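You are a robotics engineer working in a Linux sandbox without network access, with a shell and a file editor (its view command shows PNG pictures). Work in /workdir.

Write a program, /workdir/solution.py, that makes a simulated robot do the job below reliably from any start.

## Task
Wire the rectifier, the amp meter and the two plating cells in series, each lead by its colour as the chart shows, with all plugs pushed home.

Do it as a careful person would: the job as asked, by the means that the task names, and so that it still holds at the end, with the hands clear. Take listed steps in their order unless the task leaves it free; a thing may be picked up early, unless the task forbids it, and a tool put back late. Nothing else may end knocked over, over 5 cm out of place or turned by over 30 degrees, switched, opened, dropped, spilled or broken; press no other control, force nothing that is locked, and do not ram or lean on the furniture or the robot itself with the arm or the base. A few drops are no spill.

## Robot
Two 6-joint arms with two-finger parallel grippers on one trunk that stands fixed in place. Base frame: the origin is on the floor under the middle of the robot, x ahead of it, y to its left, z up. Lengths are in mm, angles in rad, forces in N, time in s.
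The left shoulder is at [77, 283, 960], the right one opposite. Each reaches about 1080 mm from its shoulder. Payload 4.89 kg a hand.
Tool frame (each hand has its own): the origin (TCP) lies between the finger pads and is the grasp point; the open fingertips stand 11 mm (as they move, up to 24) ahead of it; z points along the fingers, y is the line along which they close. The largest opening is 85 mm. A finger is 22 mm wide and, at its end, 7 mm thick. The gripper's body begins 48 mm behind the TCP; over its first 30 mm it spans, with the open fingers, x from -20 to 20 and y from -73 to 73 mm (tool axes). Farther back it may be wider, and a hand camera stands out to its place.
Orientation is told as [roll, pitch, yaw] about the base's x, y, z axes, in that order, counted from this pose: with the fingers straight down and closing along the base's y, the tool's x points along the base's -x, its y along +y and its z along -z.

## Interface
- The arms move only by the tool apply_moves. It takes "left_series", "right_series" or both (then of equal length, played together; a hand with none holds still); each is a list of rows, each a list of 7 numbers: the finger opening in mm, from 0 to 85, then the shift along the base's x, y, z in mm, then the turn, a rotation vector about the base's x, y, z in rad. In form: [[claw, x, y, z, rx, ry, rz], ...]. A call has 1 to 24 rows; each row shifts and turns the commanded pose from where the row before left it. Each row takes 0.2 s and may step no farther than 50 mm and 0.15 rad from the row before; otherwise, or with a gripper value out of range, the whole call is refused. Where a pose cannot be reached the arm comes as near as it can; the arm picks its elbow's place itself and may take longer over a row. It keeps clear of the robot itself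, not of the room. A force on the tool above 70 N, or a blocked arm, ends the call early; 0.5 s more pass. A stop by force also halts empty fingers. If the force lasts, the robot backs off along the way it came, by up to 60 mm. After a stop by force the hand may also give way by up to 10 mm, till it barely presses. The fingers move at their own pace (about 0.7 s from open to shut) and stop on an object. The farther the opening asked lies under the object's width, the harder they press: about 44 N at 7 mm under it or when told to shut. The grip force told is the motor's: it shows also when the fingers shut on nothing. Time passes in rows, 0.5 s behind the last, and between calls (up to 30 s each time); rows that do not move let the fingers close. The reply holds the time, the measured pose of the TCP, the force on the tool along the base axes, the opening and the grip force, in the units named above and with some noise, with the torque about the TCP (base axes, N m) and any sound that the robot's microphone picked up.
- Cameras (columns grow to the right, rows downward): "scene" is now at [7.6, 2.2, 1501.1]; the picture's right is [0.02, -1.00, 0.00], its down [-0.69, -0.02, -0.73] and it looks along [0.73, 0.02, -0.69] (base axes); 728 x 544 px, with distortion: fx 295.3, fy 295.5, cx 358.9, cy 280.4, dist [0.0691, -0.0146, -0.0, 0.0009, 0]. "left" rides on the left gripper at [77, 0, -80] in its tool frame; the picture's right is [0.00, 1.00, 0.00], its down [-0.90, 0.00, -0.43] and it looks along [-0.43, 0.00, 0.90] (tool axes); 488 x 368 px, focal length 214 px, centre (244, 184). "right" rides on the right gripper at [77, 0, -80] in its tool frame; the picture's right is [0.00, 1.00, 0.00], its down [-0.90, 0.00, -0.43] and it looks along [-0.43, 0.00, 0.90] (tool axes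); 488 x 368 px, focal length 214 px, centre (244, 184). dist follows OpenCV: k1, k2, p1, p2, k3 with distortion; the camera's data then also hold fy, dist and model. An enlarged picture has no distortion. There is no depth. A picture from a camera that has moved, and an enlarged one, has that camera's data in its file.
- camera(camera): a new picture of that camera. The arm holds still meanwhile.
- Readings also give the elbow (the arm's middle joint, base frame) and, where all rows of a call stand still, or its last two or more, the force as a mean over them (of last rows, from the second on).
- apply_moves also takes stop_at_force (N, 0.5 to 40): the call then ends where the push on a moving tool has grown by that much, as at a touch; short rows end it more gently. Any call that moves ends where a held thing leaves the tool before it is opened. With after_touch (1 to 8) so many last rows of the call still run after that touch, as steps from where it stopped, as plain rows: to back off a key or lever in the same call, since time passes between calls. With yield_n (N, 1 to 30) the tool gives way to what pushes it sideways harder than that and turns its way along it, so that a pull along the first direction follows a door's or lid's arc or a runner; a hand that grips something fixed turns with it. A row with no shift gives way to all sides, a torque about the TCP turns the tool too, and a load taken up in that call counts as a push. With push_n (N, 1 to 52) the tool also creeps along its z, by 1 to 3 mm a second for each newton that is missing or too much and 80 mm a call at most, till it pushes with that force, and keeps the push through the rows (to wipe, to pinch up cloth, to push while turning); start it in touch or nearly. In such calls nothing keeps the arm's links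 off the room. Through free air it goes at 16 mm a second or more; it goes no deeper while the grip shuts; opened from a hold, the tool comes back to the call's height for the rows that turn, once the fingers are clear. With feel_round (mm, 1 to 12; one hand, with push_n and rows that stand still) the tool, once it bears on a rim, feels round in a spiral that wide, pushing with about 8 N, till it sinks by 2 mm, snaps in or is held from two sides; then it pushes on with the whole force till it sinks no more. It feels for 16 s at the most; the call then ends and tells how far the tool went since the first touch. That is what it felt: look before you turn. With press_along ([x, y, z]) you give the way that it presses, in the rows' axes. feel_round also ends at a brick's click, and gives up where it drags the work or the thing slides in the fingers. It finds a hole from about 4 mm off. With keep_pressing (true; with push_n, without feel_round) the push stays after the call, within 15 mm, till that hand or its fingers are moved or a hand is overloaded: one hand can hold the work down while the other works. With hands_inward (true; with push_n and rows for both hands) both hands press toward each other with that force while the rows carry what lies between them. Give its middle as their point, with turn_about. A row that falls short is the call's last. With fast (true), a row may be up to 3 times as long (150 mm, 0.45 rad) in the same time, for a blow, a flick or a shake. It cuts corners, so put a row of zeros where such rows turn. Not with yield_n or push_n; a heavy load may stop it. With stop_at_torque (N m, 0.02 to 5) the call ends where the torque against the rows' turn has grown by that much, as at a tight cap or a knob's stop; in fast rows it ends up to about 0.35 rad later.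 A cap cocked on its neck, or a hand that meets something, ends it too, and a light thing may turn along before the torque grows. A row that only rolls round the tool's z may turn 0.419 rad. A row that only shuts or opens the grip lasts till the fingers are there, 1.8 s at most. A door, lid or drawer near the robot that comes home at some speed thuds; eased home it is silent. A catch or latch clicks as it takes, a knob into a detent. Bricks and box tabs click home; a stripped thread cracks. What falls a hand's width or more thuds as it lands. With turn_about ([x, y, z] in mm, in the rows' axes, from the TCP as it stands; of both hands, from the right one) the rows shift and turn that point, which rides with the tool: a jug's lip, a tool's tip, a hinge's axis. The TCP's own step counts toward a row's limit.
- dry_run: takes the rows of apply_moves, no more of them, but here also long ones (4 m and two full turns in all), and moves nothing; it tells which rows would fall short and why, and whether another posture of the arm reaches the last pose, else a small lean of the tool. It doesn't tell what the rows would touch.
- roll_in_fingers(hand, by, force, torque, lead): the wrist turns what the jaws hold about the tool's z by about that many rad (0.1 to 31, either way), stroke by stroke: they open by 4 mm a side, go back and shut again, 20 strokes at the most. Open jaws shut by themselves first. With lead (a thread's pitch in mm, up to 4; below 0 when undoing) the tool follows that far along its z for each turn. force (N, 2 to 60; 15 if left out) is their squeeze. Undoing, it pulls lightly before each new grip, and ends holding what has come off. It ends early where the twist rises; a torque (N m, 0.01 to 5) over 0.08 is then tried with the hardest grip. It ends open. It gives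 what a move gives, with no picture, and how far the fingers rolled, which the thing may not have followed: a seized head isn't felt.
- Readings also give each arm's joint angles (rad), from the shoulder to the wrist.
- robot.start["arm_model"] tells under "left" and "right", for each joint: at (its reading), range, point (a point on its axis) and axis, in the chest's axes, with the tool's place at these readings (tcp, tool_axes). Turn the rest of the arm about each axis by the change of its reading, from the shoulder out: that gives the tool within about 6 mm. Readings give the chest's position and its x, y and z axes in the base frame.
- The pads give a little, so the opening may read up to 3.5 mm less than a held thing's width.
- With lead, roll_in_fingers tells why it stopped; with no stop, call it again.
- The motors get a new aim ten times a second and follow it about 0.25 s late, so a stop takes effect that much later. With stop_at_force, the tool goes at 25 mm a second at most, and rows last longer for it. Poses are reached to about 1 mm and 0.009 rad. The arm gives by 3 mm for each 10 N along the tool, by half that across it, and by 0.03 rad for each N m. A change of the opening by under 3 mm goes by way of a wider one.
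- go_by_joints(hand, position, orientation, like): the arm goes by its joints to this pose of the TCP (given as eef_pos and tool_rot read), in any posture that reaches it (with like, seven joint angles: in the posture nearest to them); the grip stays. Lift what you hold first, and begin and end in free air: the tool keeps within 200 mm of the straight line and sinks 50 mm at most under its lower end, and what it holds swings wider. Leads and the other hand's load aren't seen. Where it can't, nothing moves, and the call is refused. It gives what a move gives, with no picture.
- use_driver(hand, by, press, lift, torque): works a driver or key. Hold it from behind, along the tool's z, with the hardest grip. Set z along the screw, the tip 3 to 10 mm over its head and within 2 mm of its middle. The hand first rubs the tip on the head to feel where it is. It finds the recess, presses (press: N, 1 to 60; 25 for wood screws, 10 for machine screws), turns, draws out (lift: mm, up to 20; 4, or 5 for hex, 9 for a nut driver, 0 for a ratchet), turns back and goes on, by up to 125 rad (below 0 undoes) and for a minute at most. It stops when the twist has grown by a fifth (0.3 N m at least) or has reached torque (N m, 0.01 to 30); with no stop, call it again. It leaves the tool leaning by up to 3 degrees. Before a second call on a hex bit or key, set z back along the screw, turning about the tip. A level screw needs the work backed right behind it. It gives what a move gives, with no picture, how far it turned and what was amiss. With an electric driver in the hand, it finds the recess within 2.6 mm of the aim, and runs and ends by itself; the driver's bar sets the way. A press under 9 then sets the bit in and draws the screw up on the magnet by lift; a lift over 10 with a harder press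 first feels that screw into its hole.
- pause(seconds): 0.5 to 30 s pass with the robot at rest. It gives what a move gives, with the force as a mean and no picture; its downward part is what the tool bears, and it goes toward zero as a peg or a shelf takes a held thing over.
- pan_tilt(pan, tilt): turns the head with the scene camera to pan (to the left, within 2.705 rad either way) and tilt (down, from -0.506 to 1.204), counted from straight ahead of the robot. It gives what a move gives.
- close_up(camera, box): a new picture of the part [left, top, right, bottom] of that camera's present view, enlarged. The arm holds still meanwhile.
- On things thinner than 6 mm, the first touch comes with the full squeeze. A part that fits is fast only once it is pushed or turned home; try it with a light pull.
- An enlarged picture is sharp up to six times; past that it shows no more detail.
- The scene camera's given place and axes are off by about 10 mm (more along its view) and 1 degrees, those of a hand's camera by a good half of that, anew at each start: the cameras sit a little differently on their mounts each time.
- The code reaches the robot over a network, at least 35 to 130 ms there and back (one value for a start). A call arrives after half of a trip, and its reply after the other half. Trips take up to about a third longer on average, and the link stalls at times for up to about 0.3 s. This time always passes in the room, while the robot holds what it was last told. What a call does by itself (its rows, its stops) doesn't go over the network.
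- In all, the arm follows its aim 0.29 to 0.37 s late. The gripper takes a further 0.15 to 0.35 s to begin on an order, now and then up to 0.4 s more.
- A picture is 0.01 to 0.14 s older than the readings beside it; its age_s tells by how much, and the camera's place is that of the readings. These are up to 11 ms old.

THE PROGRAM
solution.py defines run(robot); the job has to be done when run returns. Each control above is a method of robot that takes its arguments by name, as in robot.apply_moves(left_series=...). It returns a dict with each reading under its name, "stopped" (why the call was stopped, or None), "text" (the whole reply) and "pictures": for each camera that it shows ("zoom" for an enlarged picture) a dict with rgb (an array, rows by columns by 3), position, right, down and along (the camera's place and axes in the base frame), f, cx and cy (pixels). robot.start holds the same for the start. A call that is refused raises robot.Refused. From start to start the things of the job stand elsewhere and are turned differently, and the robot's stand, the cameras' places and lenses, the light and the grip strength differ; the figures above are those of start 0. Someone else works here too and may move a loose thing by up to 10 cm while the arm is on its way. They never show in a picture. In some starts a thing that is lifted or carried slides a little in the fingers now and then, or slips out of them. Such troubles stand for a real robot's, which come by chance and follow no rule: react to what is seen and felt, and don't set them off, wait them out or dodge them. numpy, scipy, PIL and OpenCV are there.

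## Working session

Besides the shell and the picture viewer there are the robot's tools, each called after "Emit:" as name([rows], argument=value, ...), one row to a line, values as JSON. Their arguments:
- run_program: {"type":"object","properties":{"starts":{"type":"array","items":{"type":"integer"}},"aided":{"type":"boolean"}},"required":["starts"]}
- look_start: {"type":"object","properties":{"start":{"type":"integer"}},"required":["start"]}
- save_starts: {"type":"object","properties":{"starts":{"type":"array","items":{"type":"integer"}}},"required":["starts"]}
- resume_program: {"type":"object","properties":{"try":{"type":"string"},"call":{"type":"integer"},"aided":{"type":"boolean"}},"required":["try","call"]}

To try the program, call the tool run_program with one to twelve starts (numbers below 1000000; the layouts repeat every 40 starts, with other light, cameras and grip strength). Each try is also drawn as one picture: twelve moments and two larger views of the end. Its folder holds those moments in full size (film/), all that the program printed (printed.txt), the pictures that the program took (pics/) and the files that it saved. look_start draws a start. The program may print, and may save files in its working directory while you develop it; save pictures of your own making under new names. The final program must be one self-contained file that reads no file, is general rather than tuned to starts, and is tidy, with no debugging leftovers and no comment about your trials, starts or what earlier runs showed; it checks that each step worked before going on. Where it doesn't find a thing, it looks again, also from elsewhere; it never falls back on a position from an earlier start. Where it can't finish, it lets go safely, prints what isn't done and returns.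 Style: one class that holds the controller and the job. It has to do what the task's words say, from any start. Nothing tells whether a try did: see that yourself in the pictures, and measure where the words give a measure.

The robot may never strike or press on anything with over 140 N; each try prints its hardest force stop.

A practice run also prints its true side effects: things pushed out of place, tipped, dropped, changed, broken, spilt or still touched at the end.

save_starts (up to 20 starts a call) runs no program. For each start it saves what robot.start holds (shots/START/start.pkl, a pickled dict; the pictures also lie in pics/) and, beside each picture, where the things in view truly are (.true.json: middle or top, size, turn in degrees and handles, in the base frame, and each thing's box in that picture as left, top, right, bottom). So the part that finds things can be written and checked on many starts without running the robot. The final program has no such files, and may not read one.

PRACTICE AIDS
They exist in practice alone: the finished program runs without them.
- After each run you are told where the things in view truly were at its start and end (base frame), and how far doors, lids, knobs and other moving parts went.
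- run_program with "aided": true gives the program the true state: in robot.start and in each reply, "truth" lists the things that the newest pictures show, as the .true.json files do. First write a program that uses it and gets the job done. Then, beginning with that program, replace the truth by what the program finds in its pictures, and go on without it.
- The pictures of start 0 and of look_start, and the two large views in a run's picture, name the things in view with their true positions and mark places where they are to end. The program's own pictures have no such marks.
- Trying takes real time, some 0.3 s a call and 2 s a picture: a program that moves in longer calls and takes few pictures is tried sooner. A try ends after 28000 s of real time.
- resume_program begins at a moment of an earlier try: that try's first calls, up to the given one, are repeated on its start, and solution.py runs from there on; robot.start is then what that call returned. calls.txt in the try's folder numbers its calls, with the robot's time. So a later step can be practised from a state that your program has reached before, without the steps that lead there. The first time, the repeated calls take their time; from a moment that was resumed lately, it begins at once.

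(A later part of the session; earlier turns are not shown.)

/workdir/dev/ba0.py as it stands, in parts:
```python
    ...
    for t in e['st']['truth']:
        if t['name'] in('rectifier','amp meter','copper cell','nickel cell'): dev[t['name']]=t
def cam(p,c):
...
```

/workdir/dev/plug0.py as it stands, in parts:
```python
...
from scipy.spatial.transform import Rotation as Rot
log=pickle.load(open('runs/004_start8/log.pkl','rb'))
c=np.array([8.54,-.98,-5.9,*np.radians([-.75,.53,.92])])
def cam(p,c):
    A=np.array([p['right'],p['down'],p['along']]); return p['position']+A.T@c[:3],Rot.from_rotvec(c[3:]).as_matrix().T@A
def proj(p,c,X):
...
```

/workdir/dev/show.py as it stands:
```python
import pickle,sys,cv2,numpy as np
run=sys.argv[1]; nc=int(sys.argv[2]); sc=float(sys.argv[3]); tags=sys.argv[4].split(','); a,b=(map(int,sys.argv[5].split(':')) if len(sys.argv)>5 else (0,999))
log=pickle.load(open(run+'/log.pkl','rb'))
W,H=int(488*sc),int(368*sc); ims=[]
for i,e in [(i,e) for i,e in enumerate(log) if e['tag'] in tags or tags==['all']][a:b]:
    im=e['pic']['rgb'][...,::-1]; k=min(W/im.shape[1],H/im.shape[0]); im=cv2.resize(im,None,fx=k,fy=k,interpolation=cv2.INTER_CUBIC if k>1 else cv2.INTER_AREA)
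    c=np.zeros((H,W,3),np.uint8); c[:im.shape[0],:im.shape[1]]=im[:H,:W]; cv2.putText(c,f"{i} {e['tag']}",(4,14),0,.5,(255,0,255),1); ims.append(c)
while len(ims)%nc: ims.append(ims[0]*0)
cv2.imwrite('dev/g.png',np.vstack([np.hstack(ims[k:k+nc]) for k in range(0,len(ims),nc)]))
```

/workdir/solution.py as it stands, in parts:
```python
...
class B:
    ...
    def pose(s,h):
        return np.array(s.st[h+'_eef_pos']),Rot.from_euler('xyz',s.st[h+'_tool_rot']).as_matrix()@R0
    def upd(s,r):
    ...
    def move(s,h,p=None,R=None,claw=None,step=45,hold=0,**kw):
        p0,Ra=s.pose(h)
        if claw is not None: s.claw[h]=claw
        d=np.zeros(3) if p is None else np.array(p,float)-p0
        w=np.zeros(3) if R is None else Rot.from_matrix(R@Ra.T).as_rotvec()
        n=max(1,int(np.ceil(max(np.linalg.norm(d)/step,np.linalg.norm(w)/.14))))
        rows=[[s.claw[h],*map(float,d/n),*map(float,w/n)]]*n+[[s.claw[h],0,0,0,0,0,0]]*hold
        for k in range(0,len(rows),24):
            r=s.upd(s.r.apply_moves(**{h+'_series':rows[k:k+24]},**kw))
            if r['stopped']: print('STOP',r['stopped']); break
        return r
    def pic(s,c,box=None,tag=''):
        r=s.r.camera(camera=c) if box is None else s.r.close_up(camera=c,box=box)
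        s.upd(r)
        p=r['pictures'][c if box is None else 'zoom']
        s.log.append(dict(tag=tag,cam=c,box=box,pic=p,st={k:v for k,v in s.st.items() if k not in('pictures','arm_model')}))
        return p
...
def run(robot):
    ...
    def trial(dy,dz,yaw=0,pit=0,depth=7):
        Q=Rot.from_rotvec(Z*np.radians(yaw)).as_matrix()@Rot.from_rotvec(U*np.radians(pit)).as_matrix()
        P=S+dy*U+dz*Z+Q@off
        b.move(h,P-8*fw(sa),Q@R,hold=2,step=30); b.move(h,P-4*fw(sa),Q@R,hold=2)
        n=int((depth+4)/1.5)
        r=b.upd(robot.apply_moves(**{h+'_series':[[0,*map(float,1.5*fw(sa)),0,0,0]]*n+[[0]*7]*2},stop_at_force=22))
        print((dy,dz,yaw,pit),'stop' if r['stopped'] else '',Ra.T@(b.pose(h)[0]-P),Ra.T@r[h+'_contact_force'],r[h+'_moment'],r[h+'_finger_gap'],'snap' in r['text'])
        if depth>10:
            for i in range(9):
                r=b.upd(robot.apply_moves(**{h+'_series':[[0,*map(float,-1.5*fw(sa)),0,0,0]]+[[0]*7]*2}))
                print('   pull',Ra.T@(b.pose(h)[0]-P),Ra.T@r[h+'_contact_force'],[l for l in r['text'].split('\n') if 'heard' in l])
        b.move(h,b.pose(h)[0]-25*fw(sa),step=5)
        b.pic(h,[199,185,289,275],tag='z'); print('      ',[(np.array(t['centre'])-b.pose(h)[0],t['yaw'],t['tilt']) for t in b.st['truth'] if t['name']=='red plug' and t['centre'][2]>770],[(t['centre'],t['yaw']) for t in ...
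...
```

Emit:
run_program(starts=[0], aided=true)

```text
start 0: the program ran to its end; ended at 144 s after 99 calls; force stops 0; side effects: cells red lead a is still touched; picture: runs/007_start0/film.png
truly, at the start (base frame, mm): red lead middle [675.0, 189.0, 743.0]; red plug middle [766.0, 234.0, 746.0], turned -92.0 degrees; red plug middle [763.0, 139.0, 746.0], turned -92.0 degrees; yellow lead middle [712.0, -37.0, 743.0]; yellow plug middle [774.0, 44.0, 746.0], turned -66.0 degrees; yellow plug middle [814.0, -43.0, 746.0], turned -66.0 degrees; blue lead middle [644.0, -181.0, 743.0]; blue plug middle [733.0, -134.0, 746.0], turned -90.0 degrees; blue plug middle [733.0, -229.0, 746.0], turned -90.0 degrees; black lead middle [641.0, 16.0, 742.0]; black plug middle [808.0, 306.0, 746.0], turned -94.0 degrees; black plug middle [768.0, -293.0, 746.0], turned -94.0 degrees; rectifier middle [925.0, 269.0, 799.0], turned -82.0 degrees
truly, at the end (base frame, mm): red lead middle [732.0, 168.0, 753.0]; red plug middle [826.0, 223.0, 785.0], turned -82.0 degrees; red plug middle [808.0, 87.0, 746.0], turned -114.0 degrees; yellow lead middle [712.0, -37.0, 743.0]; yellow plug middle [774.0, 44.0, 746.0], turned -66.0 degrees; yellow plug middle [814.0, -43.0, 746.0], turned -66.0 degrees; blue lead middle [644.0, -181.0, 743.0]; blue plug middle [733.0, -134.0, 746.0], turned -90.0 degrees; blue plug middle [733.0, -229.0, 746.0], turned -90.0 degrees; black lead middle [641.0, 16.0, 742.0]; black plug middle [808.0, 306.0, 746.0], turned -94.0 degrees; black plug middle [768.0, -293.0, 746.0], turned -94.0 degrees; rectifier middle [924.0, 268.0, 799.0], turned -83.0 degrees; amp meter middle [916.0, 99.0, 794.0], turned -83.0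 degrees; copper cell middle [929.0, -63.0, 801.0], turned -89.0 degrees
-0.07, 0.04] 11.8 False
       [(array([ 10.9,   1.4, -22.4]), -82.0, 90)] [([925.0, 269.0, 799.0], -82.0)]
(2.5, 0, 0, 0)  [ 1.5 -0.3 -0.2] [-16.7   0.9   2. ] [-0.02, 0.26, 0.02] 11.8 False
       [(array([ 10.1,   1.2, -21.8]), -82.0, 90)] [([925.0, 269.0, 799.0], -82.0)]
(-2.5, 0, 0, 0)  [ 5.9  1.3 -0.2] [-4.5  5.   0.8] [0.15, 0.07, 0.21] 11.8 False
       [(array([ 11. ,   2. , -21.7]), -82.0, 90)] [([925.0, 269.0, 799.0], -82.0)]
(0, 3.5, 0, 0)  [ 1.6 -0.2 -0.1] [-15.3   1.    1.8] [-0.03, 0.3, 0.04] 11.8 False
       [(array([ 10.7,   1.6, -21.6]), -82.0, 90)] [([925.0, 269.0, 799.0], -82.0)]
(0, -3.5, 0, 0)  [ 1.6 -0.4 -0.2] [-18.8   1.6   3.5] [-0.01, 0.28, 0.04] 11.8 False
       [(array([ 10.7,   1.8, -22.3]), -82.0, 90)] [([925.0, 269.0, 799.0], -82.0)]
(3.5, 0, 0, 0)  [ 1.6 -0.5  0.1] [-18.9   0.9   1.7] [-0.02, 0.3, 0.04] 11.8 False
       [(array([ 10.3,   1.7, -22.6]), -82.0, 90)] [([925.0, 269.0, 799.0], -82.0)]
(0, 5, 0, 0)  [ 0.8  0.1 -0.3] [-16.3   2.1   1.9] [-0.03, 0.28, 0.06] 11.8 False
       [(array([ 10.9,   1.5, -22.6]), -82.0, 94)] [([925.0, 269.0, 799.0], -82.0)]
(0, 0, 6, 0)  [ 5.2 -0.4 -1.4] [-3.3 -0.5 -2.5] [-0.04, 0.17, 0.01] 11.8 False
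       [(array([ 10.3,   2.9, -22.7]), -76.0, 94)] [([925.0, 269.0, 799.0], -82.0)]
(0, 0, 0, 6)  [ 5.5 -0.3 -1.4] [-2.8  0.7 -2.3] [-0.03, 0.19, 0.03] 11.8 False
       [(array([  7.9,   1.3, -23. ]), -82.0, 87)] [([925.0, 269.0, 799.0], -82.0)]
(0, 0, 0, -6)  [ 4.9 -0.7 -1.2] [-5.6  0.6 -1. ] [-0.01, 0.12, -0.02] 11.8 False
       [(array([ 12.8,   2.1, -21. ]), -82.0, 100)] [([925.0, 269.0, 799.0], -82.0)]
(0, 0, 12, 0)  [ 4.8 -0.2 -1.2] [-6.6  1.  -0.1] [0.0, 0.17, 0.08] 11.8 False
       [(array([ 10.2,   3.5, -22.9]), -70.0, 93)] [([925.0, 269.0, 799.0], -82.0)]
(0, 0, 0, 12)  [ 5.  -0.6 -2.8] [-5.5  0.6 -5.1] [-0.04, 0.26, -0.01] 11.8 False
       [(array([  5.9,   0.6, -24.1]), -82.0, 85)] [([925.0, 269.0, 799.0], -82.0)]
(0, 0, 0, 0) stop [11.3 -0.5 -1.9] [ 0.3 -0.5 -3.1] [-0.09, 0.24, 0.0] 11.8 False
   pull [11.1 -0.5 -2.2] [ 2.7 -0.7 -4.9] []
   pull [11.  -0.4 -2.2] [ 8.3 -2.3 -6.9] []
   pull [ 9.9  0.2 -2.3] [10.6 -2.1 -6.5] []
   pull [ 9.4  0.1 -2.6] [11.6 -0.7 -7.1] []
   pull [ 5.7  0.4 -2.4] [ 5.1  0.2 -6.4] []
   pull [ 2.4  0.3 -2.5] [-0.3 -0.3 -8.2] []
   pull [ 2.   0.5 -2.7] [ 1.1 -1.1 -6.1] []
   pull [-0.8  0.2 -0.8] [-1.8 -0.6 -3.1] []
   pull [-1.6  0.2  0.3] [ 0.   0.2 -0.8] []
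       [(array([ 11.4,   2.1, -22.8]), -82.0, 97)] [([924.0, 268.0, 799.0], -83.0)]
```

```bash
cd /workdir; head -12 runs/007_start0/printed.txt | cut -c1-150; python3 dev/show.py runs/007_start0 4 0.8 z 9:17; python3 - <<'E'
import cv2,glob
f=sorted(glob.glob('/workdir/runs/006_start0/pics/*zoom.png'))
a=cv2.imread('/workdir/dev/g.png'); b=cv2.imread(f[-1]); 
import numpy as np
b=cv2.resize(b,None,fx=a.shape[1]/b.shape[1]*.7,fy=a.shape[1]/b.shape[1]*.7); c=np.zeros((b.shape[0],a.shape[1],3),np.uint8); c[:,:b.shape[1]]=b
cv2.imwrite('/workdir/dev/g.png',np.vstack([a,c[150:]]))
E
```

```text
(0, 0, 0, 0)  [ 6.1 -0.3 -0.2] [-4.  -1.5  0.7] [-0.01, 0.05, -0.07] 11.8 False
       [(array([ 10.1,   1.4, -22. ]), -82.0, 90)] [([925.0, 269.0, 799.0], -82.0)]
(0, 1.5, 0, 0)  [ 6.  -0.1 -1.3] [-3.2 -1.9 -2.2] [-0.07, 0.17, -0.05] 11.8 False
       [(array([ 10.7,   0.9, -21.6]), -82.0, 90)] [([925.0, 269.0, 799.0], -82.0)]
(0, -1.5, 0, 0)  [ 5.9 -0.4  1.1] [-3.1  0.6  3.1] [-0.02, -0.05, -0.02] 11.8 False
       [(array([ 10.6,   1.4, -22. ]), -82.0, 90)] [([925.0, 269.0, 799.0], -82.0)]
(0, 2.5, 0, 0)  [ 6.5 -0.2 -2.3] [-2.6 -0.3 -4.3] [-0.03, 0.25, -0.04] 11.8 False
       [(array([ 10.7,   1.4, -22. ]), -82.0, 90)] [([925.0, 269.0, 799.0], -82.0)]
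(0, -2.5, 0, 0)  [ 5.4 -0.6  1.7] [-3.8  1.8  4.7] [0.05, -0.07, 0.04] 11.8 False
       [(array([ 10.9,   1.4, -22.4]), -82.0, 90)] [([925.0, 269.0, 799.0], -82.0)]
(2.5, 0, 0, 0)  [ 1.5 -0.3 -0.2] [-16.7   0.9   2. ] [-0.02, 0.26, 0.02] 11.8 False
       [(array([ 10.1,   1.2, -21.8]), -82.0, 90)] [([925.0, 269.0, 799.0], -82.0)]
```

View /workdir/dev/g.png

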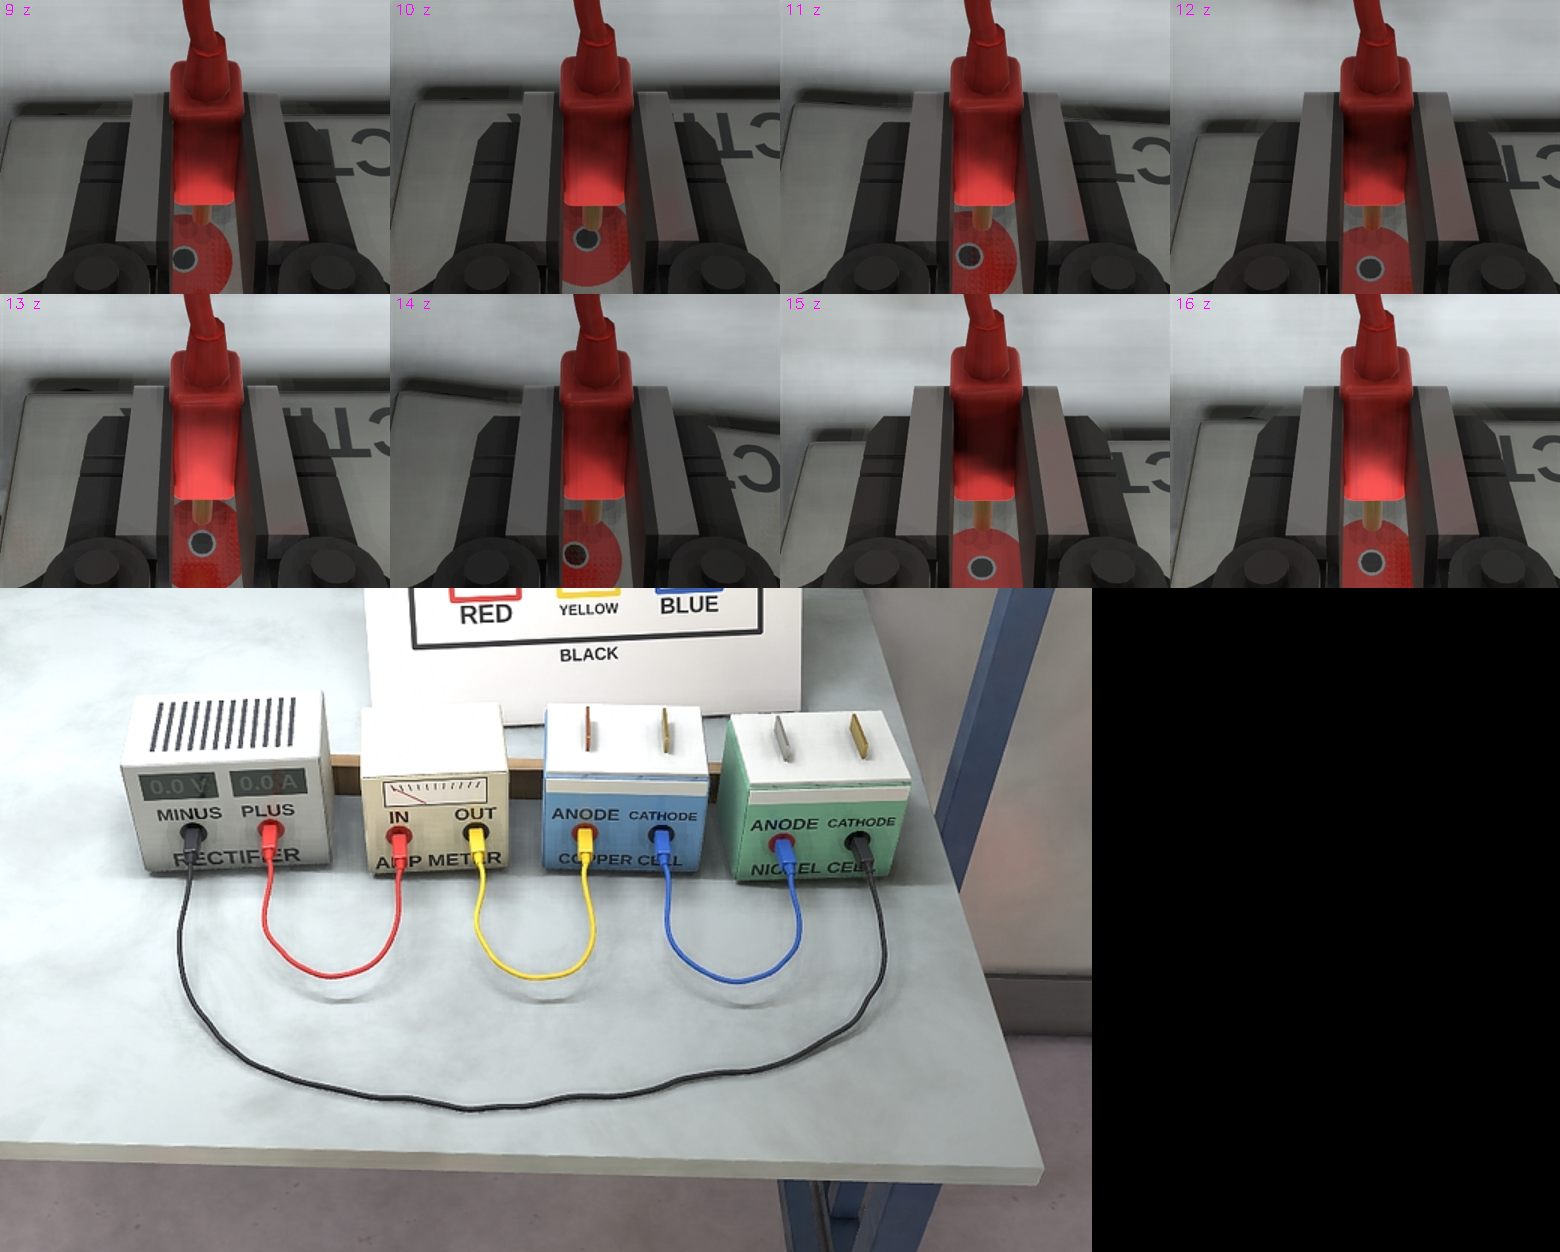

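```bash
cd /workdir
cat > dev/core.py <<'E'
"""Wire the rectifier, the amp meter and the two plating cells in series.

Lengths are in mm, angles in rad, forces in N.  A "view" is a picture with its
camera's data; a plug's pose is the middle of its body and its axes (the columns
are: along the pin, to the left, up).
"""
import cv2
import numpy as np
from scipy.optimize import least_squares
from scipy.spatial.transform import Rotation

UP = np.array([0.0, 0.0, 1.0])
LEFT, RIGHT = 1, -1

# The chart: the two sockets, as (box, side of its face), that each lead joins.
CHART = {
    "red": (("rectifier", RIGHT), ("amp meter", LEFT)),         # PLUS - IN
    "yellow": (("amp meter", RIGHT), ("copper cell", LEFT)),    # OUT - ANODE
    "blue": (("copper cell", RIGHT), ("nickel cell", LEFT)),    # CATHODE - ANODE
    "black": (("rectifier", LEFT), ("nickel cell", RIGHT)),     # MINUS - CATHODE
}
# Each box: width, height, side of its red socket, tint of its face (log R/G, log B/G).
BOXES = {
    "rectifier": (160, 118, RIGHT, (0.0, 0.02)),
    "amp meter": (120, 108, LEFT, (0.05, -0.17)),
    "copper cell": (135, 123, LEFT, (-0.40, 0.28)),
    "nickel cell": (135, 123, LEFT, (-0.40, -0.14)),
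}
BOX_DEPTH = 100
BENCH_HEIGHT = 740.0            # nominal; measured before any grasp
SOCKET_HEIGHT = 45.5            # over the bench
SOCKET_OFFSET = 32.0            # from the middle of the face
SOCKET_RADIUS = 11.0

PLUG_HALF = 6.0                 # half the width of the square body
PLUG_FRONT = 14.0               # from the middle of the body to its ends
PLUG_TIP = 31.0                 # from the middle of the body to the tip of the pin

TOOL_DOWN = np.diag([-1.0, 1.0, -1.0])
PARK = {"left": (540, 430, 1050), "right": (540, -430, 1050)}


# ---------------------------------------------------------------- geometry

def ahead(yaw):
    return np.array([np.cos(yaw), np.sin(yaw), 0.0])


def beside(yaw):
    return np.array([-np.sin(yaw), np.cos(yaw), 0.0])


def wrap(angle):
    return (angle + np.pi) % (2 * np.pi) - np.pi


def turned(vector):
    return Rotation.from_rotvec(vector).as_matrix()


def tool_axes(yaw, tilt, roll=0.0):
    """Axes of a hand that faces `yaw`, its fingers leaning ahead by `tilt`."""
    return Rotation.from_euler("xyz", [roll, -tilt, yaw]).as_matrix() @ TOOL_DOWN


def tool_angles(axes):
    roll, pitch, yaw = Rotation.from_matrix(axes @ TOOL_DOWN).as_euler("xyz")
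    return np.array([yaw, -pitch, roll])


def socket_place(face, side):
    return face["middle"] + side * SOCKET_OFFSET * beside(face["yaw"])


# ---------------------------------------------------------------- pictures

def make_view(picture, mount):
    """The picture with its camera's pose corrected by `mount` (shift and turn)."""
    axes = np.array([picture["right"], picture["down"], picture["along"]], float)
    return {"picture": picture, "eye": picture["position"] + mount[:3] @ axes,
            "axes": turned(mount[3:]).T @ axes, "f": picture["f"],
            "centre": np.array([picture["cx"], picture["cy"]]), "layers": {}}


def project(view, points):
    local = (points - view["eye"]) @ view["axes"].T
    return local[..., :2] / np.maximum(local[..., 2:], 1.0) * view["f"] + view["centre"]


def pixel_size(view, point):
    return float((point - view["eye"]) @ view["axes"][2]) / view["f"]


def layer(view, name):
    """A picture that is high where the named colour is; made of logs, so that
    its steps depend neither on the exposure nor on the colour cast."""
    layers = view["layers"]
    if not layers:
        rgb = cv2.GaussianBlur(view["picture"]["rgb"].astype(np.float32), (0, 0), 0.6)
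        red, green, blue = cv2.split(np.log(rgb + 10))
        top = np.maximum(np.maximum(red, green), blue)
        chroma = top - np.minimum(np.minimum(red, green), blue)
        layers.update(red=np.maximum(red - green, 0), yellow=np.maximum(green - blue, 0),
                      blue=np.maximum(blue - green, 0) * 1.4,
                      black=-top - np.maximum(chroma - 0.25, 0),
                      brass=(red + green) / 2 - blue, socket=-green,
                      warm=red - green, cool=blue - green)
    return layers[name]


def sample(view, name, points):
    """The layer's values at these points in space; NaN outside the picture."""
    pixels = (project(view, points) - 0.5).astype(np.float32).reshape(-1, 2)
    count = len(pixels)
    grid = np.resize(pixels, (count // 1024 + 1, 1024, 2))
    values = cv2.remap(layer(view, name), grid, None, cv2.INTER_LINEAR,
                       borderMode=cv2.BORDER_CONSTANT, borderValue=float("nan"))
    return values.ravel()[:count].reshape(points.shape[:-1])


def contrast(view, name, points, normals, gap):
    """From -1 to 1: how clearly the layer falls outward across these edge points."""
    fall = sample(view, name, points - gap * normals) - sample(view, name, points + gap * normals)
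    return np.tanh(np.nan_to_num(fall) / 0.3)


def edge_offsets(view, name, points, normals, reach):
    """How far along its normal the steepest fall lies from each point, and its weight."""
    size = pixel_size(view, points.mean(0))
    offsets = np.linspace(-reach, reach, 2 * int(np.clip(2 * reach / size, 4, 30)) + 1)
    line = points[:, None] + offsets[:, None] * normals[:, None]
    gap = max(0.8 * size, 0.2) * normals[:, None]
    fall = np.nan_to_num(sample(view, name, line - gap) - sample(view, name, line + gap))
    rows = np.arange(len(points))
    best = (fall * (1 - 0.4 * (offsets / reach) ** 2)).argmax(1)
    inner = np.clip(best, 1, len(offsets) - 2)
    before, at, after = (fall[rows, inner + k] for k in (-1, 0, 1))
    fine = np.clip((before - after) / np.minimum(2 * (before - 2 * at + after), -1e-6), -1, 1)
    weights = np.clip(at / 0.25, 0, 1) * (best == inner)
    return offsets[inner] + fine * (offsets[1] - offsets[0]), weights


def robust_step(jacobian, offsets, weights, noise, prior, spread):
    """The change that best explains the offsets, ignoring those that do not agree."""
    step = np.zeros(jacobian.shape[1])
    for scale in (8, 4, 2, 1.5, 1.5):
        trust = weights / (1 + ((offsets - jacobian @ step) / (scale * noise)) ** 2) / noise ** 2
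        step = np.linalg.solve(jacobian.T * trust @ jacobian + np.diag(1 / spread ** 2),
                               jacobian.T @ (trust * offsets) + prior / spread ** 2)
    return step


def level_grid(low, high, z, step):
    xs, ys = np.arange(low[0], high[0], step), np.arange(low[1], high[1], step)
    return np.stack(np.broadcast_arrays(xs[:, None], ys[None, :], z), -1).astype(np.float32)


def peaks(score, size, least, count):
    """Indices of the highest local maxima of a map, the highest first."""
    score = score.astype(np.float32)
    tops = np.argwhere((score >= cv2.dilate(score, np.ones((size, size)))) & (score > least))
    found = []
    for top in sorted(tops, key=lambda index: -score[tuple(index)]):
        if all(np.abs(top - other).max() > size // 2 for other in found):
            found.append(top)
        if len(found) == count:
            break
    return [tuple(top) for top in found]


# ---------------------------------------------------------------- sockets

def spokes(yaw, count, start=0.0, end=2 * np.pi):
    """Directions in a face that looks against `yaw`."""
    angles = start + (end - start) * (np.arange(count) + 0.5) / count
    return np.cos(angles)[:, None] * beside(yaw) + np.sin(angles)[:, None] * UP


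def fit_disc(view, centre, yaw):
    """Refine a socket's disc; gives its middle, kept at its height, and how well it fits."""
    normals = spokes(yaw, 48)
    jacobian = np.column_stack([normals @ beside(yaw), normals[:, 2], np.ones(len(normals))])
    noise = max(0.25 * pixel_size(view, centre), 0.12)
    middle, radius = centre.astype(float), SOCKET_RADIUS
    for reach in (3.5, 2.0, 1.2):
        offsets, weights = edge_offsets(view, "socket", middle + radius * normals, normals, reach)
        step = robust_step(jacobian, offsets, weights, noise,
                           np.array([0, 0, SOCKET_RADIUS - radius]), np.array([5, 5, 0.1]))
        middle = middle + step[0] * beside(yaw) + step[1] * UP
        radius += step[2]
    quality = np.mean(weights * (np.abs(offsets - jacobian @ step) < 2 * noise + 0.25))
    ray = middle - view["eye"]
    return view["eye"] + ray * (centre[2] - view["eye"][2]) / ray[2], quality


def find_faces(view, low, high, z, slack):
    """Box faces in an area: a red and a black disc side by side at height z."""
    grid = level_grid(low, high, z, 2.5)
    score = np.zeros(grid.shape[:2], np.float32)
    for normal in spokes(0.0, 16).astype(np.float32):
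        score += contrast(view, "socket", grid + SOCKET_RADIUS * normal, normal, 2.8) / 16
    discs = []
    for index in peaks(score, 7, 0.42, 40):
        middle, quality = fit_disc(view, grid[index], 0.0)
        if quality > 0.2:
            discs.append(middle)
    faces = []
    for left in discs:
        for right in discs:
            span = left - right
            if span[1] > 40 and abs(np.linalg.norm(span) - 2 * SOCKET_OFFSET) < slack + 4:
                faces.append(fit_face(view, left, right))
    return [face for face in faces
            if face["quality"] > 0.4 and face["red_side"] and face["misfit"] < slack]


def fit_face(view, left, right):
    for _ in range(2):
        yaw = np.arctan2(right[0] - left[0], left[1] - right[1])
        (left, left_fit), (right, right_fit) = (fit_disc(view, p, yaw) for p in (left, right))
    yaw = np.arctan2(right[0] - left[0], left[1] - right[1])
    middle = (left + right) / 2
    plain = middle + np.linspace(-15, 15, 7)[:, None] * beside(yaw)
    tint = np.array([np.median(sample(view, name, plain)) for name in ("warm", "cool")])
    rim = 8.7 * spokes(yaw, 9, 0.3, np.pi - 0.3)
    redness = [np.median(sample(view, "warm", disc + rim)) for disc in (left, right)]
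    red_side = int(np.sign(redness[0] - redness[1])) if abs(redness[0] - redness[1]) > 0.25 else 0
    return {"middle": middle, "yaw": yaw, "quality": min(left_fit, right_fit), "tint": tint,
            "red_side": red_side, "pixels": project(view, np.array([left, right])),
            "misfit": abs(np.linalg.norm(left - right) - 2 * SOCKET_OFFSET)}


def name_faces(faces, known):
    """Tell the boxes apart by their sockets and tints, and by where they last stood."""
    costs = []
    for number, face in enumerate(faces):
        for name, (_, _, red_side, tint) in BOXES.items():
            cost = np.linalg.norm(face["tint"] - tint)
            if face["red_side"] != red_side or not cost < 0.36:
                continue
            if name in known:
                moved = np.linalg.norm(face["middle"] - known[name]["middle"])
                if moved > 135:
                    continue
                cost += moved / 300
            costs.append((cost - face["quality"] / 2, name, number))
    named, taken = {}, set()
    for _, name, number in sorted(costs):
        if name not in named and number not in taken:
            named[name] = faces[number]
            taken.add(number)
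    return named


def fit_mount(sightings, faces):
    """A camera's error on its mount, from sockets seen in several pictures.

    Gives the mount, the faces as they fit best, and the misfit of each sighting.
    """
    names = sorted({name for _, name, _ in sightings})
    spread = np.array([6, 6, 6, 0.012, 0.012, 0.012])

    def unpack(x):
        return {name: {"middle": np.array([x[7 + 3 * k], x[8 + 3 * k], x[6]]), "yaw": x[9 + 3 * k]}
                for k, name in enumerate(names)}

    def misfit(x):
        placed = unpack(x)
        return np.array([project(make_view(picture, x[:6]),
                                 np.array([socket_place(placed[name], side) for side in (LEFT, RIGHT)]))
                         - pixels for picture, name, pixels in sightings]).reshape(-1, 4)

    start = np.concatenate([np.zeros(6), [faces[names[0]]["middle"][2]]]
                           + [[*faces[name]["middle"][:2], faces[name]["yaw"]] for name in names])
    fit = least_squares(lambda x: np.append(misfit(x), 0.2 * x[:6] / spread), start,
                        loss="soft_l1", f_scale=0.3, x_scale="jac")
    return fit.x[:6], unpack(fit.x), np.abs(misfit(fit.x)).max(1)


#PLUGS
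# ---------------------------------------------------------------- the job

class Trouble(Exception):
    """A step did not work out; the job looks afresh and tries again."""


class Wiring:
    """The controller and the job."""

    def __init__(self, robot):
        self.robot = robot
        self.state = dict(robot.start)
        self.opening = {"left": 85.0, "right": 85.0}
        self.mounts = {camera: np.zeros(6) for camera in ("scene", "left", "right")}
        self.lenses = dict(robot.start["pictures"])
        self.bench = BENCH_HEIGHT
        self.faces = {}

    # ------------------------------------------------------------ moving

    def call(self, control, **arguments):
        reply = getattr(self.robot, control)(**arguments)
        self.state.update(reply)
        return reply

    def pose(self, hand):
        axes = Rotation.from_euler("xyz", self.state[hand + "_tool_rot"]).as_matrix() @ TOOL_DOWN
        return np.array(self.state[hand + "_eef_pos"], float), axes

    def rows_to(self, hand, place, axes, stride):
        """Rows for a straight move; the hand turns by way of facing ahead, never round the back."""
        here, now = self.pose(hand)
        first, last = tool_angles(now), tool_angles(axes)
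        count = max(1, int(np.ceil(max(np.linalg.norm(place - here) / stride,
                                       np.abs(last - first).sum() / 0.14))))
        steps = [tool_axes(*angles) for angles in np.linspace(first, last, count + 1)]
        return [[self.opening[hand], *((place - here) / count).tolist(),
                 *Rotation.from_matrix(after @ before.T).as_rotvec().tolist()]
                for before, after in zip(steps, steps[1:])]

    def move(self, hand, place, axes=None, guard=None, stride=40):
        """Go to a pose and settle; False if stopped or short.  `guard` is the force to stop at."""
        place = np.array(place, float)
        rows = self.rows_to(hand, place, self.pose(hand)[1] if axes is None else axes, stride)
        rows.append([self.opening[hand]] + [0.0] * 6)
        options = {"stop_at_force": guard} if guard else {}
        for first in range(0, len(rows), 24):
            if self.call("apply_moves", **{hand + "_series": rows[first:first + 24]},
                         **options)["stopped"]:
                return False
        return np.linalg.norm(self.pose(hand)[0] - place) < 5

    def grip(self, hand, opening):
        self.opening[hand] = float(opening)
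        self.call("apply_moves", **{hand + "_series": [[self.opening[hand]] + [0.0] * 6]})

    def rise(self, hand):
        """Take the hand straight up till it is clear of the boxes."""
        here = self.pose(hand)[0]
        if here[2] < self.bench + 165:
            self.move(hand, [here[0], here[1], self.bench + 175])

    def park(self, hand):
        if np.linalg.norm(self.pose(hand)[0] - PARK[hand]) > 10:
            self.rise(hand)
            self.move(hand, PARK[hand], tool_axes(0, 0), stride=48)

    # ------------------------------------------------------------ looking

    def look(self, camera, box=None):
        if box is None:
            picture = self.call("camera", camera=camera)["pictures"][camera]
        else:
            picture = self.call("close_up", camera=camera, box=box)["pictures"]["zoom"]
        return make_view(picture, self.mounts[camera])

    def overview(self, low, high):
        """An enlarged picture of this part of the bench from the head."""
        lens = self.lenses["scene"]
        corners = np.array([[x, y, z] for x in (low[0], high[0]) for y in (low[1], high[1])
                            for z in (self.bench, self.bench + 80)], float)
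        pixels = project(make_view(lens, self.mounts["scene"]), corners)
        size = lens["rgb"].shape[1::-1]
        box = np.clip([pixels.min(0) - 4, pixels.max(0) + 4], 0, size)
        return self.look("scene", [int(value) for value in box.ravel()])

    def turn_head(self, pan, tilt):
        self.call("pan_tilt", pan=pan, tilt=tilt)
        self.call("pause", seconds=0.5)
        self.lenses["scene"] = self.look("scene")["picture"]

    def see_faces(self, view, low, high, slack=2.5):
        return name_faces(find_faces(view, low, high, self.bench + SOCKET_HEIGHT, slack), self.faces)

    def find_boxes(self):
        """Find the four boxes from the head."""
        for pan, tilt in ((0.0, 0.72), (0.25, 0.62), (-0.25, 0.62), (0.0, 0.55)):
            self.turn_head(pan, tilt)
            middle = 850 * ahead(pan)
            for reach in ((230, 520), (330, 750)):
                low, high = middle[:2] - reach, middle[:2] + reach
                self.faces.update(self.see_faces(self.overview(low, high), low, high, 5))
                if len(self.faces) == len(BOXES):
                    return
        raise Trouble("not found: " + ", ".join(name for name in BOXES if name not in self.faces))

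    def calibrate(self, hand, names):
        """Measure how the hand's camera sits, and the bench's height, on these boxes' sockets."""
        for _ in range(3):
            sightings = []
            for back, height, yaw, tilt in ((130, 200, 0, 0.55), (115, 180, 0.6, 0.65),
                                            (55, 190, 0, 0.2), (115, 180, -0.6, 0.65),
                                            (130, 160, 0, 0.9)):
                middle = np.mean([self.faces[name]["middle"] for name in names], 0)
                place = middle - back * ahead(yaw) + (height - SOCKET_HEIGHT) * UP
                self.move(hand, place, tool_axes(yaw, tilt))
                view = self.look(hand)
                seen = self.see_faces(view, middle[:2] - (130, 260), middle[:2] + (130, 260), 8)
                sightings += [(view["picture"], name, face["pixels"]) for name, face in seen.items()]
                self.faces.update(seen)
            if len(sightings) < 6:
                continue
            mount, faces, misfit = fit_mount(sightings, self.faces)
            good = [sighting for sighting, off in zip(sightings, misfit) if off < 1.0]
            if len(good) >= max(6, 0.75 * len(sightings)) and len({id(s[0]) for s in good}) >= 4:
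                self.mounts[hand], faces, _ = fit_mount(good, faces)
                self.faces.update(faces)
                return next(iter(faces.values()))["middle"][2] - SOCKET_HEIGHT
        raise Trouble("the %s hand's camera could not be calibrated" % hand)
E
cat > dev/log_tail.py <<'E'

# ---- dev logging
import pickle
np.set_printoptions(precision=2,suppress=True,linewidth=200)
LOG=[]
class Dev(Wiring):
    tag=''
    def look(s,camera,box=None):
        v=Wiring.look(s,camera,box)
        import inspect
        fn=[f.function for f in inspect.stack()[1:4]]
        LOG.append(dict(tag=s.tag or (fn[0] if fn[0]!='overview' else fn[1]),cam=camera,box=box,pic=v['picture'],mount=s.mounts[camera].copy(),bench=s.bench,faces={k:dict(middle=f['middle'],yaw=f['yaw']) for k,f in s.faces.items()},st={k:x for k,x in s.state.items() if k not in('pictures','arm_model','text')}))
        return v
def save():
    for e in LOG:
        p=dict(e['pic']); p['png']=cv2.imencode('.png',p.pop('rgb'))[1]; e['pic']=p
    pickle.dump(LOG,open('log.pkl','wb'))
E
cat > dev/t_collect.py <<'E'
def run(robot):
    w=Dev(robot)
    try:
        for h in PARK: w.park(h)
        w.find_boxes()
        print({k:(f['middle'],round(np.degrees(f['yaw']),1),round(f['quality'],2),f['tint']) for k,f in w.faces.items()})
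        zs=[]
        for h,n in (('left',('rectifier','amp meter')),('right',('copper cell','nickel cell'))):
            zs.append(w.calibrate(h,n)); print(h,zs[-1],w.mounts[h][:3],np.degrees(w.mounts[h][3:])); w.park(h)
        w.bench=np.mean(zs)
        m=np.array([f['middle'] for f in w.faces.values()])
        w.tag='plugs'; w.overview((m[:,0].min()-330,m[:,1].min()-200),(m[:,0].max()+20,m[:,1].max()+200))
        tr=[t for t in w.state['truth'] if 'plug' in t['name']]
        rng=np.random.default_rng(int(m[0,0]*100))
        for h in PARK:
            ts=[t for t in tr if (t['centre'][1]>0)==(h=='left')]
            ts=[t for t in ts if 'black' in t['name']]+[ts[i] for i in rng.permutation(len(ts)) if 'black' not in ts[i]['name']][:1]
            for t in ts:
                a=np.radians(t['yaw']+90); c=np.array(t['centre'])-2.5*ahead(a)
                w.opening[h]=28.
                dx=rng.uniform(-3,3); dt=rng.uniform(-.17,.17); T=.35+dt
                G=c-(8.5+dx)*ahead(a)+(1.6+24*np.cos(T)+11*np.sin(T)-6+rng.uniform(0,2.5))*UP
                w.move(h,[G[0],G[1],915],tool_axes(a,.35))
                w.move(h,G+70*UP); w.tag='pre1'; w.look(h)
                w.move(h,G+25*UP,tool_axes(a,T)); w.tag='pre2'; w.look(h)
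                w.move(h,G,guard=6); w.grip(h,0)
                col=t['name'].split()[0]
                name,side=min(CHART[col],key=lambda s:abs(socket_place(w.faces[s[0]],s[1])[1]-c[1])); f=w.faces[name]
                ok=w.move(h,G+60*UP-15*ahead(0),stride=20)
                ok&=w.move(h,f['middle']-89.5*ahead(f['yaw'])+77*UP,tool_axes(f['yaw'],.35),stride=20); w.tag='stage'; w.look(h)
                ok&=w.move(h,f['middle']-74.5*ahead(f['yaw'])+41*UP,stride=20); w.tag='held '+col; w.look(h,[194,175,294,275])
                print(col,ok,w.state[h+'_finger_gap'],w.state['stopped'])
                w.move(h,G+60*UP-15*ahead(0),tool_axes(a,T),stride=20); w.move(h,G+2*UP,stride=20); w.grip(h,28); w.rise(h)
            w.park(h)
        w.tag='plugs2'; w.overview((m[:,0].min()-330,m[:,1].min()-200),(m[:,0].max()+20,m[:,1].max()+200))
    finally: save()
E
cat dev/core.py dev/log_tail.py dev/t_collect.py > solution.py
cat > dev/lib.py <<'E'
import pickle,cv2,numpy as np,sys,glob
sys.path.insert(0,'/workdir/dev')
from core import *
np.set_printoptions(precision=2,suppress=True,linewidth=200)
def load(run):
    log=pickle.load(open(run+'/log.pkl','rb'))
    for e in log:
        if 'png' in e['pic']: e['pic']['rgb']=cv2.imdecode(e['pic'].pop('png'),1)
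    return log
def view(e): return make_view(e['pic'],e.get('mount',np.zeros(6)))
def sheet(ims,nc,sc=1,out='/workdir/dev/g.png',size=(488,368)):
    W,H=int(size[0]*sc),int(size[1]*sc); o=[]
    for im,t in ims:
        k=min(W/im.shape[1],H/im.shape[0]); im=cv2.resize(im[...,::-1],None,fx=k,fy=k,interpolation=cv2.INTER_CUBIC if k>1 else cv2.INTER_AREA)
        c=np.zeros((H,W,3),np.uint8); c[:im.shape[0],:im.shape[1]]=im[:H,:W]; cv2.putText(c,str(t),(4,14),0,.5,(255,0,255),1); o.append(c)
    while len(o)%nc: o.append(o[0]*0)
    cv2.imwrite(out,np.vstack([np.hstack(o[k:k+nc]) for k in range(0,len(o),nc)]))
E
cat > dev/show.py <<'E'
from lib import *
run=sys.argv[1]; nc=int(sys.argv[2]); sc=float(sys.argv[3]); tags=sys.argv[4].split(','); a,b=(map(int,sys.argv[5].split(':')) if len(sys.argv)>5 else (0,999))
log=load(run)
sheet([(e['pic']['rgb'],f"{i} {e['tag']}") for i,e in enumerate(log) if e['tag'].split(' ')[0] in tags or str(i) in tags or tags==['all']][a:b],nc,sc)
E
python3 - <<'E'
import sys; sys.path.insert(0,'/workdir/dev')
from lib import *
import time
for e in load('runs/004_start8')[:8]+[e for e in load('runs/006_start0') if e['tag'] in('scene','after')]:
    t=time.time(); v=view(e); fs=find_faces(v,(700,-400),(1000,450),785.5,8)
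    print(e['tag'],round(time.time()-t,2),len(fs),{k[:3]:(f['middle'][:2],round(np.degrees(f['yaw'])),round(float(f['quality']),2),f['tint']) for k,f in name_faces(fs,{}).items()}.__repr__().replace('array',''))
E
```

```text
survey 0.41 3 {'rec': (([782.21, 302.77]), 1, 1.0, ([-0.01, -0.01], dtype=float32)), 'amp': (([784.5 , 133.99]), 0, 1.0, ([ 0.04, -0.14], dtype=float32))}
survey 0.4 2 {'rec': (([789.09, 303.82]), 2, 1.0, ([-0.02, -0.01], dtype=float32))}
survey 0.34 7 {'rec': (([776.37, 303.78]), 1, 1.0, ([-0.01, -0.01], dtype=float32)), 'amp': (([776.95, 135.85]), 0, 1.0, ([ 0.04, -0.13], dtype=float32)), 'cop': (([780.14, -20.85]), 1, 0.98, ([-0.29,  0.23], dtype=float32)), 'nic': (([ 766.89, -194.44]), -15, 0.99, ([-0.23, -0.09], dtype=float32))}
survey 0.32 2 {'rec': (([783.21, 302.55]), 1, 1.0, ([ 0.01, -0.01], dtype=float32)), 'amp': (([784.24, 134.14]), 0, 0.95, ([ 0.04, -0.13], dtype=float32))}
survey 0.34 2 {'rec': (([781.75, 302.62]), 2, 1.0, ([-0.01, -0.01], dtype=float32)), 'amp': (([786.61, 132.58]), 1, 1.0, ([ 0.04, -0.13], dtype=float32))}
survey 0.25 4 {'rec': (([778.86, 295.39]), 1, 1.0, ([ 0.  , -0.01], dtype=float32)), 'amp': (([780.87, 132.03]), 0, 1.0, ([ 0.04, -0.14], dtype=float32)), 'cop': (([785.74, -23.31]), 1, 1.0, ([-0.32,  0.24], dtype=float32))}
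survey 0.24 3 {'amp': (([787.72, 133.68]), 0, 1.0, ([ 0.03, -0.14], dtype=float32)), 'rec': (([784.89, 296.2 ]), 1, 1.0, ([-0.02, -0.01], dtype=float32))}
survey 0.25 3 {'amp': (([774.79, 133.14]), 0, 1.0, ([ 0.04, -0.14], dtype=float32)), 'nic': (([ 764.75, -190.57]), -15, 1.0, ([-0.34, -0.16], dtype=float32)), 'cop': (([778.01, -20.99]), 1, 1.0, ([-0.32,  0.24], dtype=float32))}
after 0.29 2 {'amp': (([866.8,  89.7]), 7, 1.0, ([ 0.04, -0.16], dtype=float32)), 'rec': (([876.48, 262.46]), 7, 0.77, ([ 0.01, -0.05], dtype=float32))}
after 0.27 2 {'amp': (([879.2 ,  94.48]), 4, 0.8, ([ 0.05, -0.17], dtype=float32)), 'rec': (([877.85, 263.84]), 7, 0.75, ([ 0.01, -0.05], dtype=float32))}
after 0.26 3 {'amp': (([882.32,  93.75]), 6, 0.75, ([ 0.06, -0.17], dtype=float32)), 'cop': (([881.34, -68.1 ]), 1, 1.0, ([-0.29,  0.19], dtype=float32)), 'rec': (([878.22, 264.9 ]), 7, 0.73, ([ 0.01, -0.05], dtype=float32))}
scene 0.22 7 {'nic': (([ 873.89, -228.9 ]), 5, 1.0, ([-0.34, -0.2 ], dtype=float32)), 'cop': (([887.36, -65.48]), 0, 1.0, ([-0.32,  0.19], dtype=float32)), 'amp': (([889.49,  92.21]), 6, 0.77, ([ 0.04, -0.16], dtype=float32)), 'rec': (([887.14, 262.54]), 7, 0.8, ([-0.01, -0.04], dtype=float32))}
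after 0.23 2 {'amp': (([873.9 ,  85.77]), 6, 0.71, ([ 0.04, -0.17], dtype=float32)), 'cop': (([878.22, -59.62]), -1, 0.69, ([-0.32,  0.21], dtype=float32))}
after 0.21 3 {'nic': (([ 863.51, -221.63]), 6, 1.0, ([-0.33, -0.18], dtype=float32)), 'cop': (([879.32, -64.71]), 1, 0.68, ([-0.29,  0.21], dtype=float32)), 'rec': (([861.89,  -8.45]), 30, 0.41, ([-0.05,  0.03], dtype=float32))}
after 0.23 3 {'nic': (([ 872.74, -223.94]), 4, 0.76, ([-0.34, -0.17], dtype=float32)), 'cop': (([878.92, -69.97]), 0, 0.7, ([-0.29,  0.2 ], dtype=float32))}
after 0.22 3 {'nic': (([ 874.79, -227.83]), 5, 0.74, ([-0.33, -0.17], dtype=float32)), 'cop': (([879.54, -72.27]), 0, 0.58, ([-0.27,  0.19], dtype=float32))}
scene 0.22 9 {'amp': (([889.7 ,  92.08]), 5, 0.77, ([ 0.04, -0.16], dtype=float32)), 'rec': (([887.33, 262.47]), 7, 0.8, ([-0.01, -0.04], dtype=float32)), 'nic': (([ 886.56, -228.19]), 4, 0.76, ([-0.33, -0.19], dtype=float32)), 'cop': (([893.67, -64.14]), -1, 0.75, ([-0.3,  0.2], dtype=float32))}
after 0.28 2 {'rec': (([879.26, 263.91]), 6, 0.76, ([ 0.01, -0.05], dtype=float32))}
scene 0.25 9 {'amp': (([889.57,  92.21]), 5, 0.77, ([ 0.04, -0.16], dtype=float32)), 'rec': (([889.16, 265.67]), 5, 0.79, ([-0.01, -0.04], dtype=float32)), 'nic': (([ 886.65, -228.05]), 4, 0.75, ([-0.33, -0.19], dtype=float32)), 'cop': (([893.65, -63.96]), -1, 0.75, ([-0.3,  0.2], dtype=float32))}
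```

```bash
cd /workdir; sed -i 's/(0.0, 0.02)),/(-0.01, -0.01)),/; s/(0.05, -0.17)),/(0.04, -0.15)),/; s/(-0.40, 0.28)),/(-0.31, 0.21)),/; s/(-0.40, -0.14)),/(-0.33, -0.17)),/' dev/core.py; cat dev/core.py dev/log_tail.py dev/t_collect.py > solution.py
```

```text
(no output)
```

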